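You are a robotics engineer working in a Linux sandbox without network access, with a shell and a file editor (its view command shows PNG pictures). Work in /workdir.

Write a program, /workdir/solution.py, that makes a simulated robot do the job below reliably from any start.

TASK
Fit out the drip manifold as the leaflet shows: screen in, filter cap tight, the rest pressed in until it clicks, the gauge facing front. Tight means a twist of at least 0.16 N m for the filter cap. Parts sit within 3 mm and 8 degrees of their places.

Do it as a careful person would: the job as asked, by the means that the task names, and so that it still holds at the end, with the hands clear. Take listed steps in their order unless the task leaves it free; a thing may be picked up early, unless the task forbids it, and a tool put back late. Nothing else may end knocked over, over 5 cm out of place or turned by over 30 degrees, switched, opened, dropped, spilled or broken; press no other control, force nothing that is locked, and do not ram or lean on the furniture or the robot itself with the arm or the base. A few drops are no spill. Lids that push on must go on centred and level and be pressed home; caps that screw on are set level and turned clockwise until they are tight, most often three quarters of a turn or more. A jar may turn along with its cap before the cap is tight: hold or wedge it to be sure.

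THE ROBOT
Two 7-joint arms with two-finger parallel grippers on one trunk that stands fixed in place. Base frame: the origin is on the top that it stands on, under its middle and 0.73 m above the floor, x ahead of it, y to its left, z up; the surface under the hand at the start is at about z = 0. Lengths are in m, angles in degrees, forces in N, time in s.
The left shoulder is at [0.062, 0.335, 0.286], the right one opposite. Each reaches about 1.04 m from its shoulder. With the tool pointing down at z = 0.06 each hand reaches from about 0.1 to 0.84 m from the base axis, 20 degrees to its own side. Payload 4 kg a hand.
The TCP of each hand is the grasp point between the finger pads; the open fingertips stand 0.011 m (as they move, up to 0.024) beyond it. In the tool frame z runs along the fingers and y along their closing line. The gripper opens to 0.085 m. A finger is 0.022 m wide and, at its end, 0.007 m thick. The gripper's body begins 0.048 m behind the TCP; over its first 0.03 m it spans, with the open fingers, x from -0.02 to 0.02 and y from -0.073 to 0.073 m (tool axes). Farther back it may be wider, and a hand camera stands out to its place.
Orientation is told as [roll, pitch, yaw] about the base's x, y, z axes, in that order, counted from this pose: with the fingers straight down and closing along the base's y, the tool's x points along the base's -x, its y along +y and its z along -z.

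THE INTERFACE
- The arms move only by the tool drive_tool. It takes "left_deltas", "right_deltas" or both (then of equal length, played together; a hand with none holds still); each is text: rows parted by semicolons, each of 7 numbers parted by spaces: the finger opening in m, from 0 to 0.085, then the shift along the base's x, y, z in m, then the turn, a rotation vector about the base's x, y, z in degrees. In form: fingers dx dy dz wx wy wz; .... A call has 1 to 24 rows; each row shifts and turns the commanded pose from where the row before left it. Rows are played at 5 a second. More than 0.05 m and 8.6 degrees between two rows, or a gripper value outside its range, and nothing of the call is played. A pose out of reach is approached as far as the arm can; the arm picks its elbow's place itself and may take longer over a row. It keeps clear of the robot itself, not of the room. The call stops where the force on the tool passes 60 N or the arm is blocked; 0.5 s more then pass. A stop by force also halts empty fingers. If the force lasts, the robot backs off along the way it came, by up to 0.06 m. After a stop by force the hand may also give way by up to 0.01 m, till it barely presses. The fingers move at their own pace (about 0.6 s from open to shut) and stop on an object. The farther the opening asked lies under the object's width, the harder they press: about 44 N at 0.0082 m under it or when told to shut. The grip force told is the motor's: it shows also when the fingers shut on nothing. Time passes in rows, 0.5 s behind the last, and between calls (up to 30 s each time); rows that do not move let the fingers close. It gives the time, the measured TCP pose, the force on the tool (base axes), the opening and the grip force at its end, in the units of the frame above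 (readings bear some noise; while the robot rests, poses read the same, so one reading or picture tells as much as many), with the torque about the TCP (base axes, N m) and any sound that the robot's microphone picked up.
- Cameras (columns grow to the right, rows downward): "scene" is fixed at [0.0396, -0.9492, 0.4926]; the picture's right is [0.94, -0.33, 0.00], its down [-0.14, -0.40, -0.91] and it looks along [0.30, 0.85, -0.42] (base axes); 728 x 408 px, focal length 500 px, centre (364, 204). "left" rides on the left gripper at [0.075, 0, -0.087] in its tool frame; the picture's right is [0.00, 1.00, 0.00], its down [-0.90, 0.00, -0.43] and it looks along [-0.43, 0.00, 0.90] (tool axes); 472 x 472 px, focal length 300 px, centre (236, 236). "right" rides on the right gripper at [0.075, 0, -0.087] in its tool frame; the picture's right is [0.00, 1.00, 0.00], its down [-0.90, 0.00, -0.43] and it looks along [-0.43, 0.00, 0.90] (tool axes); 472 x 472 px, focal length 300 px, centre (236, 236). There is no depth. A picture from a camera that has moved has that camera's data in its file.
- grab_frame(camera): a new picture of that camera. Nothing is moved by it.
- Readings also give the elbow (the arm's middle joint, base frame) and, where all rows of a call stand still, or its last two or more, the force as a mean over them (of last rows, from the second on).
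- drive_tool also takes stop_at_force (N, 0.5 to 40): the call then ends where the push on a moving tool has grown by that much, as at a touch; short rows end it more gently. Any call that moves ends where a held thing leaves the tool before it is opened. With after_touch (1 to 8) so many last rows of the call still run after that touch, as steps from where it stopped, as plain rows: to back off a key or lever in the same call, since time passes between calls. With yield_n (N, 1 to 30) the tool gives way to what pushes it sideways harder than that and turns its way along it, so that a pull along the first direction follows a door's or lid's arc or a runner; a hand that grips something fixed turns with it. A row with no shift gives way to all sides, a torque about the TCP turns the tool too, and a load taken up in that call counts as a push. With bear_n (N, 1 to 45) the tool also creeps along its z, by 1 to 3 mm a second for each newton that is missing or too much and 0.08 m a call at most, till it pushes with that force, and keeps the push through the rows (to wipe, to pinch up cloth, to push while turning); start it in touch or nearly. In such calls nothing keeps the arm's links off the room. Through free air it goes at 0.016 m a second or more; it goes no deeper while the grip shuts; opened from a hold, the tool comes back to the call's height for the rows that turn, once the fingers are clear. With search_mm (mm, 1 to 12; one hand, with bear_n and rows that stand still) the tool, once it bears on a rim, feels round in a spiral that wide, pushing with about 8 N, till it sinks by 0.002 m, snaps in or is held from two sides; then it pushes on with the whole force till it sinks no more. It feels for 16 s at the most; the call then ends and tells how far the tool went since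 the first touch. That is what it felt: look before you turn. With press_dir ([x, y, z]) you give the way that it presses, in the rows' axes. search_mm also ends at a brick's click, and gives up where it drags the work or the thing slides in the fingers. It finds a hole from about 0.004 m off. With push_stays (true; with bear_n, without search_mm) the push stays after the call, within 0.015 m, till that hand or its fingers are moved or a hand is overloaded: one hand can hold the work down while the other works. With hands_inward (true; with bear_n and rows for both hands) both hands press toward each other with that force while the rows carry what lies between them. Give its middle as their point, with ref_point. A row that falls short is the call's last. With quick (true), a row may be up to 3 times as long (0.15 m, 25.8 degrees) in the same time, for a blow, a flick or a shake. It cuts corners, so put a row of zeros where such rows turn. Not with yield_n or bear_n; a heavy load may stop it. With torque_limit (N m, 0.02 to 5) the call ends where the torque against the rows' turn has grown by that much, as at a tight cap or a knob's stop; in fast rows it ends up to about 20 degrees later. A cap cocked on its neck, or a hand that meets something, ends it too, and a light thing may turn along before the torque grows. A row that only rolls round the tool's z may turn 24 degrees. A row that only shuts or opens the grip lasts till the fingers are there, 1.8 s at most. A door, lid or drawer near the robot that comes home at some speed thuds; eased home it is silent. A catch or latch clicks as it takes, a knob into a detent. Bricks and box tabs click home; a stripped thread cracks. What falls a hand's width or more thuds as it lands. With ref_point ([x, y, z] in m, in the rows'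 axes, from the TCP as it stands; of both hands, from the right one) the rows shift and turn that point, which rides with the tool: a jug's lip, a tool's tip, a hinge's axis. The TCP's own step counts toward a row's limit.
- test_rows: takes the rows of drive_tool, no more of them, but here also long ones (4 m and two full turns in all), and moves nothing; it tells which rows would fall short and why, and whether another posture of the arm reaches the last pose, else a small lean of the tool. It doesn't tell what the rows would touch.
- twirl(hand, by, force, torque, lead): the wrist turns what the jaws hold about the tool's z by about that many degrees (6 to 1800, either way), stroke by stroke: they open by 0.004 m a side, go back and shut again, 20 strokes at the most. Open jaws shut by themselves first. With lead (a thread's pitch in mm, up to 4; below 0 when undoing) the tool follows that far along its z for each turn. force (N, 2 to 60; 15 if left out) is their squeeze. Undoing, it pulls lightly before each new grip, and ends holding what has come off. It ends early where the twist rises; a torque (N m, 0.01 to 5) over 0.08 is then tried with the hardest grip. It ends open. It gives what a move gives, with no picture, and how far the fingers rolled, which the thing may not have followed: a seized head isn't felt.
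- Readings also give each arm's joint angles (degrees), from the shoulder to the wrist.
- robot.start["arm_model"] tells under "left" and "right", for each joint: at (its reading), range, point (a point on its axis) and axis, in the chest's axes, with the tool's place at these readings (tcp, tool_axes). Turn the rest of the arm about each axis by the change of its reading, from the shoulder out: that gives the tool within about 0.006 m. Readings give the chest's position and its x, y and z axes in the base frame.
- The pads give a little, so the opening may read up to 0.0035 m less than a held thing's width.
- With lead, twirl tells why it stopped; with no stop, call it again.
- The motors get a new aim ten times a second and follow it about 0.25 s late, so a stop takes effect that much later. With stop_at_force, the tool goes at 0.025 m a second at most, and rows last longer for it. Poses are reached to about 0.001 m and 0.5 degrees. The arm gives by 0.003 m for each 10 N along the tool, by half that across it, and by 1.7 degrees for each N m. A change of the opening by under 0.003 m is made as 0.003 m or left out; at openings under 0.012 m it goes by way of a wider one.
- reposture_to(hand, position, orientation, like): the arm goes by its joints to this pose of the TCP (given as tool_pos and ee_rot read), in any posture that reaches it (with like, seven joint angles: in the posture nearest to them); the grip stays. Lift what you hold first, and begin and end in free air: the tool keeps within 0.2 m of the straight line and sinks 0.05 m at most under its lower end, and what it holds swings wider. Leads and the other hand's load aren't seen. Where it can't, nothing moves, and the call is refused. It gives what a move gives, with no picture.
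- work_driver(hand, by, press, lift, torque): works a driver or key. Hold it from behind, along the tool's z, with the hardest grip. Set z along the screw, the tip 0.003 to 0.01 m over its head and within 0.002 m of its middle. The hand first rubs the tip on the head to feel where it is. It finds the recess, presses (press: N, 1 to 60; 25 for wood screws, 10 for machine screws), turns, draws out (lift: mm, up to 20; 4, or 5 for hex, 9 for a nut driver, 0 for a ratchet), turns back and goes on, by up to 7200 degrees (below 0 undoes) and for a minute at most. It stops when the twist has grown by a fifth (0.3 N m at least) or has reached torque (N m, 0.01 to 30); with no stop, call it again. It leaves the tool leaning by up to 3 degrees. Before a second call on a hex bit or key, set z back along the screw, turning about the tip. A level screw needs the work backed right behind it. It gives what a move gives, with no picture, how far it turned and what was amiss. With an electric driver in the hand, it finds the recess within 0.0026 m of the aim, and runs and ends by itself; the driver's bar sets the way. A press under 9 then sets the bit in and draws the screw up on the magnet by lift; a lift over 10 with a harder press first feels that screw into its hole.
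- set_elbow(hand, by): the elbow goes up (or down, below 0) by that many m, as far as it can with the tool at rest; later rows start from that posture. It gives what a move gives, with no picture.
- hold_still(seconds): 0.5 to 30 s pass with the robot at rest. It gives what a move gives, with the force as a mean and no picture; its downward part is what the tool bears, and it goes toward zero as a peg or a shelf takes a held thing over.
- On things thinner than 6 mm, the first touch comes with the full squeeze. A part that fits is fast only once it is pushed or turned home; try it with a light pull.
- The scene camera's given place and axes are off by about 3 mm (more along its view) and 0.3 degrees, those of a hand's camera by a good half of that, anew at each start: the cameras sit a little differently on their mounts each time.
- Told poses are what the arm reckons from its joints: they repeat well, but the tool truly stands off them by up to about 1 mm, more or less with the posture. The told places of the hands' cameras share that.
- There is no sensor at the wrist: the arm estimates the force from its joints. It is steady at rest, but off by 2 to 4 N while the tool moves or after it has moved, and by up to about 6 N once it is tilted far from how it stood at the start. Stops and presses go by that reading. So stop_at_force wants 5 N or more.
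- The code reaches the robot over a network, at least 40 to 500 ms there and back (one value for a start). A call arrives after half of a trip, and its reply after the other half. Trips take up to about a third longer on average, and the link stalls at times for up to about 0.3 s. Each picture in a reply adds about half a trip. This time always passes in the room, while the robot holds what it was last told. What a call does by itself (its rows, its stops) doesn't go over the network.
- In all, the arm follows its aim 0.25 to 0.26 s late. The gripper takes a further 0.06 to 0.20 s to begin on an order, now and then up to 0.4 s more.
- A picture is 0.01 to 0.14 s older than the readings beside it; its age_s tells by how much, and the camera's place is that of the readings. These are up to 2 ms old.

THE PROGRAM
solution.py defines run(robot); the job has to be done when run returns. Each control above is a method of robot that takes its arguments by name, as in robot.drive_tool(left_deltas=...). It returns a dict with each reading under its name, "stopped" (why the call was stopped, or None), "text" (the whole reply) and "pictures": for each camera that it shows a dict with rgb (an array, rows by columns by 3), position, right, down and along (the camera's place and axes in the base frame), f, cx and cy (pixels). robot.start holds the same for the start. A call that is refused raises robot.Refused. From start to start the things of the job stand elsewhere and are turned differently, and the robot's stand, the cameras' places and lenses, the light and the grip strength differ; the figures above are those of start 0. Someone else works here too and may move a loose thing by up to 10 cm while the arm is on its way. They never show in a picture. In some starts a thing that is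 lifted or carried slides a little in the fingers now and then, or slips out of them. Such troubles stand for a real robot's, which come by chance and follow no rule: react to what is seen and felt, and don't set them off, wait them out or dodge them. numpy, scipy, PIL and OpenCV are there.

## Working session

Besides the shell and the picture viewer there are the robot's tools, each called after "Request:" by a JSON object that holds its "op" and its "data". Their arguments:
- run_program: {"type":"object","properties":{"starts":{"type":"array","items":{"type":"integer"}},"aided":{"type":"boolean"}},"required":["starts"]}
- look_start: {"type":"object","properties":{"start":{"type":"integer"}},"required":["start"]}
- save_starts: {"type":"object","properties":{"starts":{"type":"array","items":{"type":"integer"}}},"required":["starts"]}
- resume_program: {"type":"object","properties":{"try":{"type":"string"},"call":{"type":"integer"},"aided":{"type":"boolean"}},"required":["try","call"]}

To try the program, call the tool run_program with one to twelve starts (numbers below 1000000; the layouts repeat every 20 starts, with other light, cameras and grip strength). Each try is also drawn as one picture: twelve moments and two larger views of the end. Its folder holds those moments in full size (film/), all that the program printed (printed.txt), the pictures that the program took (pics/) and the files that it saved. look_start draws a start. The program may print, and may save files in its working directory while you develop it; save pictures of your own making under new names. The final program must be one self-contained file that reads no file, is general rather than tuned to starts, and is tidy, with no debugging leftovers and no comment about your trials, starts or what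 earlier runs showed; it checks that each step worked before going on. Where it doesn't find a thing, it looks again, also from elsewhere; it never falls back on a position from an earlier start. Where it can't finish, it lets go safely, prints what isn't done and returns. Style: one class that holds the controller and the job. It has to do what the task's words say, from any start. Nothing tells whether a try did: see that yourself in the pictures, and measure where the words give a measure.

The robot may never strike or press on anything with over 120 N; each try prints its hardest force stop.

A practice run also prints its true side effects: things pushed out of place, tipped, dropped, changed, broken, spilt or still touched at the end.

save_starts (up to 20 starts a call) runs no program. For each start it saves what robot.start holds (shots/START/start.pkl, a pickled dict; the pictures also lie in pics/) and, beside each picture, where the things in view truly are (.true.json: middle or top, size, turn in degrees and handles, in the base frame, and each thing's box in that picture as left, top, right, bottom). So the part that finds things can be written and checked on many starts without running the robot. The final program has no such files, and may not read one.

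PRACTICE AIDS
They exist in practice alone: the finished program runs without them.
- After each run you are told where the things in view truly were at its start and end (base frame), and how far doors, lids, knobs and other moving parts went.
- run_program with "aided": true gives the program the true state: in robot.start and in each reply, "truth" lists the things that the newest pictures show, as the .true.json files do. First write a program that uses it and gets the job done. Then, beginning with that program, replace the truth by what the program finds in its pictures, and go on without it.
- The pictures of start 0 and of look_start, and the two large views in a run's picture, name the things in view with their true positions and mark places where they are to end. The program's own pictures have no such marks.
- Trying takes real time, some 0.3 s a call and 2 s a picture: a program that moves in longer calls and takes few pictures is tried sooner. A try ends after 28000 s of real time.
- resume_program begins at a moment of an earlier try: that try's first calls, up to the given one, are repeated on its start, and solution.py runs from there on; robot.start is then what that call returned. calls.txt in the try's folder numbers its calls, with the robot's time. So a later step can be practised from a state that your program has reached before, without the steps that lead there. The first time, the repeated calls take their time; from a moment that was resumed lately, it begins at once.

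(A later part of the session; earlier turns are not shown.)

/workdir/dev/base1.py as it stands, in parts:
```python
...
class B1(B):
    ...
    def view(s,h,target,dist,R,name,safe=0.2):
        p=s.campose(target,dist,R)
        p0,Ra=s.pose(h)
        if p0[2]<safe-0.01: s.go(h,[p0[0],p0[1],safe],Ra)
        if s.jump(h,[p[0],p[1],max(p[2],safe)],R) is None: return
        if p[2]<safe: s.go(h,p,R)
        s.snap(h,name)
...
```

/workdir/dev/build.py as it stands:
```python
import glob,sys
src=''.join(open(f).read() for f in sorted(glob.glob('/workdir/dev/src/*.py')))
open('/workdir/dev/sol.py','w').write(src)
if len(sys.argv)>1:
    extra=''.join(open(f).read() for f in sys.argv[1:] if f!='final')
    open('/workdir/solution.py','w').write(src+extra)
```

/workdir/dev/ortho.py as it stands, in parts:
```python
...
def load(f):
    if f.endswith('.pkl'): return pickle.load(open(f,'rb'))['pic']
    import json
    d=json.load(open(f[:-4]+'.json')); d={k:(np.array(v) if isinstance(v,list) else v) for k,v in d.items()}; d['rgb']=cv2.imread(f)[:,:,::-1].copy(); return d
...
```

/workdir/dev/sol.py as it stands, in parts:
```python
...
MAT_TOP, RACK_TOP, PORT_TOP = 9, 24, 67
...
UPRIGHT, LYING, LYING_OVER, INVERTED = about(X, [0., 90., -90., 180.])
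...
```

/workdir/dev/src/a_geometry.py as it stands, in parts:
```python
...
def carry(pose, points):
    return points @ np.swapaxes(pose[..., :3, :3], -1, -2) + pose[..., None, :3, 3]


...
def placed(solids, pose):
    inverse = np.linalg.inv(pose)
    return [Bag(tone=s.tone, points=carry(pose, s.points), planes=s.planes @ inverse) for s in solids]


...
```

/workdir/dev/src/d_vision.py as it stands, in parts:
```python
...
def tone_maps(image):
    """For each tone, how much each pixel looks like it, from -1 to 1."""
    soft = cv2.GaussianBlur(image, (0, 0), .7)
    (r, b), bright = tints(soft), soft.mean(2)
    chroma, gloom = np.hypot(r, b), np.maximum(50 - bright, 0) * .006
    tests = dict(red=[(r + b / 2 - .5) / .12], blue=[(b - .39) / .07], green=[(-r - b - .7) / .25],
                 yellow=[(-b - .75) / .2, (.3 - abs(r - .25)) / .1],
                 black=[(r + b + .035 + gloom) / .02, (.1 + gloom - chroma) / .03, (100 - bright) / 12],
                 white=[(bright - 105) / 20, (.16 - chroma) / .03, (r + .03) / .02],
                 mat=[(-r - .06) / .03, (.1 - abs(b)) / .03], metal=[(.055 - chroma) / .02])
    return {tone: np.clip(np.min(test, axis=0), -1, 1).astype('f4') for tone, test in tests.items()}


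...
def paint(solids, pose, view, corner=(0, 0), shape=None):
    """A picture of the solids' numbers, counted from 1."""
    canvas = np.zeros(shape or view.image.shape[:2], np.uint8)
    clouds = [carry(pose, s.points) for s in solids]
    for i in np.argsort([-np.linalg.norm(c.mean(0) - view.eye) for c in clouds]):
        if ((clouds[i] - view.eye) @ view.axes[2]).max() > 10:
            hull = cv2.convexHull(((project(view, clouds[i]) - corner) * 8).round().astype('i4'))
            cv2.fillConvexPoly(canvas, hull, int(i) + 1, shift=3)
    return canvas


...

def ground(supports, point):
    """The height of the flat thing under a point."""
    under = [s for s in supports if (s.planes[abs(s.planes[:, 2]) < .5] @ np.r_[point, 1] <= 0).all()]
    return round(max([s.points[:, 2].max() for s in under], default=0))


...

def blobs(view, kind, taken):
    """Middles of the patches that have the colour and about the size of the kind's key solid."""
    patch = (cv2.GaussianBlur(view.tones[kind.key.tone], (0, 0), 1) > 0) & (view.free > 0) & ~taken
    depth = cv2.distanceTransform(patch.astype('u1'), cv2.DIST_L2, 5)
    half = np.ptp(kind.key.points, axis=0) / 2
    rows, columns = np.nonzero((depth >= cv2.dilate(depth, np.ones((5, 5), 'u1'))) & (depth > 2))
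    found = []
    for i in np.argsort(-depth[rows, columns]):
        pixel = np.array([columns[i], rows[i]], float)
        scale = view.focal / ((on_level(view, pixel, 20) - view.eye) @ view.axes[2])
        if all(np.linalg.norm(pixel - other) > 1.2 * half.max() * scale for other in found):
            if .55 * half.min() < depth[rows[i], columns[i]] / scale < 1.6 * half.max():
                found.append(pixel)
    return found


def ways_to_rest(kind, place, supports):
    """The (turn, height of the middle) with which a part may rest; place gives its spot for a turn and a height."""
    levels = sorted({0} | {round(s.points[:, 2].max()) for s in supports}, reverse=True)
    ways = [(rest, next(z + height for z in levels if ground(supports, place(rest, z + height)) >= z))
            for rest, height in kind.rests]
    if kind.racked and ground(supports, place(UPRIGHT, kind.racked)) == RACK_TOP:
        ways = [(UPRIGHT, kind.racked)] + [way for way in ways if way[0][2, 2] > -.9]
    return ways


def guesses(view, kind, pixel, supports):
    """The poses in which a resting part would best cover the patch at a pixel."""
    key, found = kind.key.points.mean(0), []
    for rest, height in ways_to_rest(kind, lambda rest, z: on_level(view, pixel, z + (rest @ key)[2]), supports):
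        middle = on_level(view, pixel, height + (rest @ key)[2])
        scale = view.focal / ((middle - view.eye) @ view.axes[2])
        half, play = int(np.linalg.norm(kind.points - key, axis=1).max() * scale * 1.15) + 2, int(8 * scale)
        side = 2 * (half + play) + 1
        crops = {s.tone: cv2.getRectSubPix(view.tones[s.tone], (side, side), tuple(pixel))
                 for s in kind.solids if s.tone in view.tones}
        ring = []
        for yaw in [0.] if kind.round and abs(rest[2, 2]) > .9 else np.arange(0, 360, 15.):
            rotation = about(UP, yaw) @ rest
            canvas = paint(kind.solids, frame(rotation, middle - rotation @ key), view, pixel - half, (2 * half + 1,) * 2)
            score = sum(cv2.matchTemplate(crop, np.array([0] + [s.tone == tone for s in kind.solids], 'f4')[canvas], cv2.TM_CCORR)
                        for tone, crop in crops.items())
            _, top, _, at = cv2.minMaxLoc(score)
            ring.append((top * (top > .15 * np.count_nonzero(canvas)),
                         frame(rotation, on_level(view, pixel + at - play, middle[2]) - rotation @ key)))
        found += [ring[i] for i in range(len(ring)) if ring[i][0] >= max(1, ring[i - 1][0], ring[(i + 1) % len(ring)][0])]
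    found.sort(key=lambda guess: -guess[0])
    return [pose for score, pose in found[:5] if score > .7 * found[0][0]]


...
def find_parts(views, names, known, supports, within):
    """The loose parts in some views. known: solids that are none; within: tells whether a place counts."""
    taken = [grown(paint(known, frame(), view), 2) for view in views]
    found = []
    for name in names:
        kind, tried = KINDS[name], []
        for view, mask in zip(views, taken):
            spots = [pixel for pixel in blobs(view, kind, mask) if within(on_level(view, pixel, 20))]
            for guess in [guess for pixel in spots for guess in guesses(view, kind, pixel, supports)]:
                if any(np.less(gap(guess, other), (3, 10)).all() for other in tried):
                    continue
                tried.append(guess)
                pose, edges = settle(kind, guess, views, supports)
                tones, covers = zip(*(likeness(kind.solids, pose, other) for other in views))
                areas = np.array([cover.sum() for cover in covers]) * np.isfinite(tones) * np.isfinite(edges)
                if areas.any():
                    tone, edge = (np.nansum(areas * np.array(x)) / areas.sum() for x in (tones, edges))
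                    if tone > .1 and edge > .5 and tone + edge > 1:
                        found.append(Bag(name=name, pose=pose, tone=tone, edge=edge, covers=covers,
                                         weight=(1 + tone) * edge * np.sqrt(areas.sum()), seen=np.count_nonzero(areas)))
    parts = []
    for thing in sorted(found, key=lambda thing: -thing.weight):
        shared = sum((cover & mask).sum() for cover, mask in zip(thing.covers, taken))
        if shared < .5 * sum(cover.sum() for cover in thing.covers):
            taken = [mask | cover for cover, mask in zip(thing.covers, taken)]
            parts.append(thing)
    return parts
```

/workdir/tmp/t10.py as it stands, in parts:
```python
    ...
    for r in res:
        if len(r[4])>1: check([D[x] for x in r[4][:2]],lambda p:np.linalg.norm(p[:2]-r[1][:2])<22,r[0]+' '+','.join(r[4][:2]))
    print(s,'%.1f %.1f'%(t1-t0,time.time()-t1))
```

View /workdir/tmp/a.png

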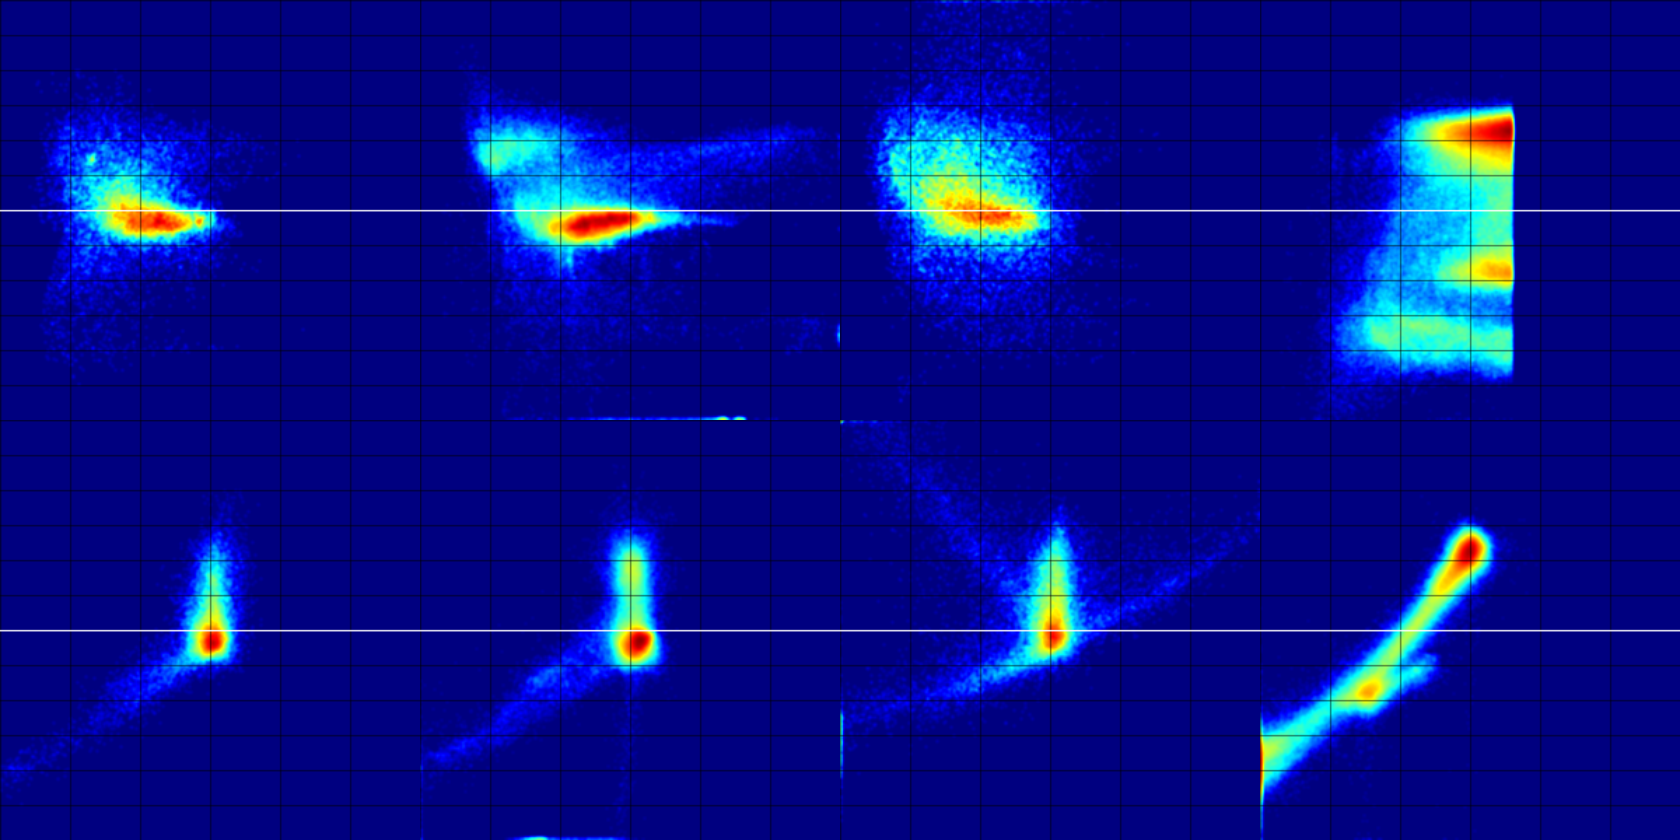

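```bash
cd /workdir; python3 - <<'EOF'
p='dev/src/d_vision.py'; s=open(p).read()
a=s.index("def ground"); b=s.index("def blobs")
s=s[:a]+'''def grounds(supports, point, slack=5):
    """The heights of the flat things that may be under a point."""
    beyond = {s.top: np.inf for s in supports}
    for s in supports:
        beyond[s.top] = min(beyond[s.top], (s.planes[abs(s.planes[:, 2]) < .5] @ np.r_[point, 1]).max())
    lowest = max([top for top in beyond if beyond[top] < -slack], default=0)
    return [lowest] + [top for top in beyond if top > lowest and beyond[top] < slack]


def likeness(solids, pose, view):
    """How well the pixels well inside a thing show its tones, from -1 to 1, and the pixels that it covers."""
    canvas, votes = paint(solids, pose, view) * (view.free > 0), []
    for tone in {s.tone for s in solids} & set(view.tones):
        mine = np.array([0] + [s.tone == tone for s in solids], 'u1')[canvas]
        votes.extend(view.tones[tone][cv2.erode(mine, np.ones((3, 3), 'u1')) > 0])
    return (np.mean(votes) if len(votes) > 25 else np.nan), canvas > 0


'''+s[b:]
a=s.index("    levels = sorted({0}"); b=s.index("def guesses")
s=s[:a]+'''    if kind.racked and grounds(supports, place(UPRIGHT, kind.racked)) == [RACK_TOP]:
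        ways = [(UPRIGHT, kind.racked)]
    else:
        ways = []
    return ways + [(rest, z + height) for rest, height in kind.rests for z in {0} | {s.top for s in supports}
                   if z in grounds(supports, place(rest, z + height)) and not (ways and rest[2, 2] < -.9)]


'''+s[b:]
s=s.replace("yellow=[(-b - .75) / .2,","yellow=[(-b - .68) / .15,").replace("blue=[(b - .39) / .07]","blue=[(b - .35) / .07]").replace("tone > .1 and edge > .5 and tone + edge > 1:","tone > .2 and edge > .5 and tone + edge > 1.1:")
open(p,'w').write(s)
p='dev/src/a_geometry.py'; s=open(p).read()
s=s.replace('''    return [Bag(tone=s.tone, points=carry(pose, s.points), planes=s.planes @ inverse) for s in solids]''','''    clouds = [carry(pose, s.points) for s in solids]
    return [Bag(tone=s.tone, points=c, planes=s.planes @ inverse, top=round(c[:, 2].max())) for s, c in zip(solids, clouds)]''')
open(p,'w').write(s)
EOF
python3 dev/build.py; cd tmp; sed -i 's/r\[1\]\[:2\])<22/r[1][:2])<50/' t10.py; python3 t10.py 2>&1 | cut -c1-400
```

```text
100 | survey right | 11 | handle[182. 252.   7.] d6 a157 t0.91 e0.79 n1
100 | gauge c_left3,c_left1 | 1 | MISS screen[395. 280.  40.]
100 3.3 5.0
101 | survey right | 10 | MISS yellow[ 398. -431.   18.]
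101 | blue c_right3,c_right2 | 1 | MISS stopper[ 275. -372.   26.]
101 | stopper c_right3,m_right0 | 2 | MISS yellow[ 275. -419.   30.]
101 3.8 6.0
103 | survey right | 7 | stopper[ 289. -225.   21.] d6 a94 t0.58 e0.76 n3 | yellow[ 304. -407.   19.] d3 a14 t0.70 e0.64 n2 | MISS yellow[ 345. -275.   19.] | MISS green[ 486. -313.   19.]
103 | handle c_left2,s_left0 | 1 | handle[202. 328.   9.] d9 a8 t0.85 e0.89 n2
103 3.0 5.9
105 | gauge c_left2,c_left1 | 1 | MISS screen[395. 280.  40.]
105 4.9 7.4
111 | green c_right2,c_right3 | 2 | stopper[ 257. -309.   21.] d128 a95 t0.60 e0.55 n1
111 3.7 5.9
112 3.7 4.2
113 | survey right | 8 | stopper[ 275. -221.   26.] d1 a179 t0.57 e0.98 n2
113 | yellow c_right3,s_right0 | 2 | stopper[ 275. -221.   26.] d1 a179 t0.72 e0.99 n2 | MISS blue[ 321. -253.   18.]
113 | yellow c_right3,c_right2 | 2 | stopper[ 275. -221.   26.] d1 a179 t0.77 e0.98 n1
113 | stopper c_right3,s_right0 | 3 | stopper[ 275. -221.   26.] d1 a179 t0.72 e0.99 n2
113 3.5 5.8
117 | survey left | 5 | handle[205. 426.  12.] d6 a3 t0.94 e0.91 n2 | yellow[205.  22.   9.] d10 a1 t0.82 e0.97 n1
117 | survey right | 8 | stopper[ 404. -182.   21.] d6 a90 t0.61 e0.76 n3
117 | blue c_right2,c_right3 | 1 | MISS blue[ 275. -266.   30.]
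117 3.9 4.4
```

```bash
cd /workdir
python3 - <<'EOF'
import pickle
s=pickle.load(open('shots/0/start.pkl','rb'))
print(s.keys())
m=s['arm_model']['left']
print({k:v for k,v in m.items() if k!='joints'} if isinstance(m,dict) else m)
for j in m['joints']: print(j)
for i in range(20):
    s=pickle.load(open(f'shots/{i}/start.pkl','rb')); print(i,[round(x) for x in s['left_joint angles']],[round(x) for x in s['right_joint angles']])
EOF
cat runs/012_start105/printed.txt | head -20; sed -n '/^def run/,$p' runs/012_start105/solution.py
```

```text
dict_keys(['stopped', 'text', 't', 'left_tool_pos', 'left_ee_rot', 'left_wrist_force', 'left_moment', 'left_width', 'left_grip_force', 'left_joint angles', 'left_elbow', 'right_tool_pos', 'right_ee_rot', 'right_wrist_force', 'right_moment', 'right_width', 'right_grip_force', 'right_joint angles', 'right_elbow', 'chest position', 'chest axes', 'pictures', 'arm_model'])
{'at': [27.57, 41.26, -16.02, 52.26, 10.49, 87.61, 139.87], 'range': [[-175.0, 175.0], [-126.0, 126.0], [-175.0, 175.0], [2.0, 145.0], [-175.0, 175.0], [-117.0, 117.0], [-175.0, 175.0]], 'point': [[0.06, 0.33, -0.1283], [0.0625, 0.3348, 0.0], [0.1884, 0.2762, 0.1582], [0.3074, 0.2072, 0.3175], [0.4625, 0.0679, 0.3101], [0.5432, -0.0005, 0.3058], [0.5432, -0.0007, 0.1383]], 'axis': [[0.0, 0.0, -1.0], [0.4629, 0.8864, 0.0], [0.5845, -0.3052, 0.7518], [0.6288, 0.7559, -0.182], [0.7633, -0.6448, -0.0411], [0.6453, 0.7639, 0.0], [0.0005, -0.0004, -1.0]], 'slides': [False, False, False, False, False, False, False], 'tcp': [0.5432, -0.0007, -0.0037], 'tool_axes': [[-1.0, 0.0011, -0.0005], [0.0011, 1.0, -0.0004], [0.0005, -0.0004, -1.0]]}
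end
def run(robot):
    b=B(robot); b.info=lambda *a:0
    T=robot.start['truth']; M=[t for t in T if t['name']=='drip manifold'][0]
    def park(h):
        s=1 if h=='left' else -1
        b.travel(h,*fk(h,np.array([s*120,15,118,0,47,np.clip(s*b.st[h+'_joint angles'][6],-100,100)])),0.2)
    def view(h,tg,d,yaws,name,tilts=(10,)):
        best=None; p0,Ra=b.pose(h); qa=ik(h,p0,Ra); qa[5]=(1 if h=='left' else -1)*b.st[h+'_joint angles'][6]
        for y in yaws:
            for t in tilts:
                R=rz(y)@ry(t)@DOWN; p=b.campose(tg,d,R); q=ik(h,p,R)
                if 15<q[2]<138 and 15<q[4]<110 and abs(q[5])<160 and abs(q[3])<150 and p[2]>0.135 and p[0]<0.56 and (p-0.3*R[:,2])[0]<0.6:
                    c=np.abs(q-qa).max()+abs(t-10)
                    if best is None or c<best[0]: best=(c,p,R,y)
        if best is None: return None
        b.travel(h,best[1],best[2],0.14); b.snap(h,name); return best[3]
    man=lambda u:np.array(M['centre'])+rz(M['yaw'])@[u,0,0.017]
    park('left')
    for h,ys in [('right',(-0.4,-0.18,0.04)),('left',(0.45,0.24))]:
        for i,y in enumerate(ys): a=view(h,[0.35,y,0.01],0.365,(90,-90),f's_{h}{i}')
        a=view(h,man(0.1),0.23,(a+90,a-90),f'm_{h}0') or 0
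        view(h,man(-0.07),0.23,(a+90,a-90),f'm_{h}1')
        seen=[np.array(t['centre']) for t in b.st['truth']+T if ('dripper' in t['name'] or 'stopper' in t['name'] if h=='right' else t['name'] in('valve handle','pressure gauge','filter cap'))]
        done=[]
        for c in sorted(seen,key=lambda c:-c[1] if h=='right' else c[1]):
            if all(np.linalg.norm(c-d)>0.1 for d in done) and len(done)<3:
                done.append(c); view(h,c,0.225,range(0,360,30),f'c_{h}{len(done)}',(-20,-10,0,10,20,30))
        if h=='right': park(h)
    print('end')Traceback (most recent call last):
  File "<stdin>", line 6, in <module>
KeyError: 'joints'
```

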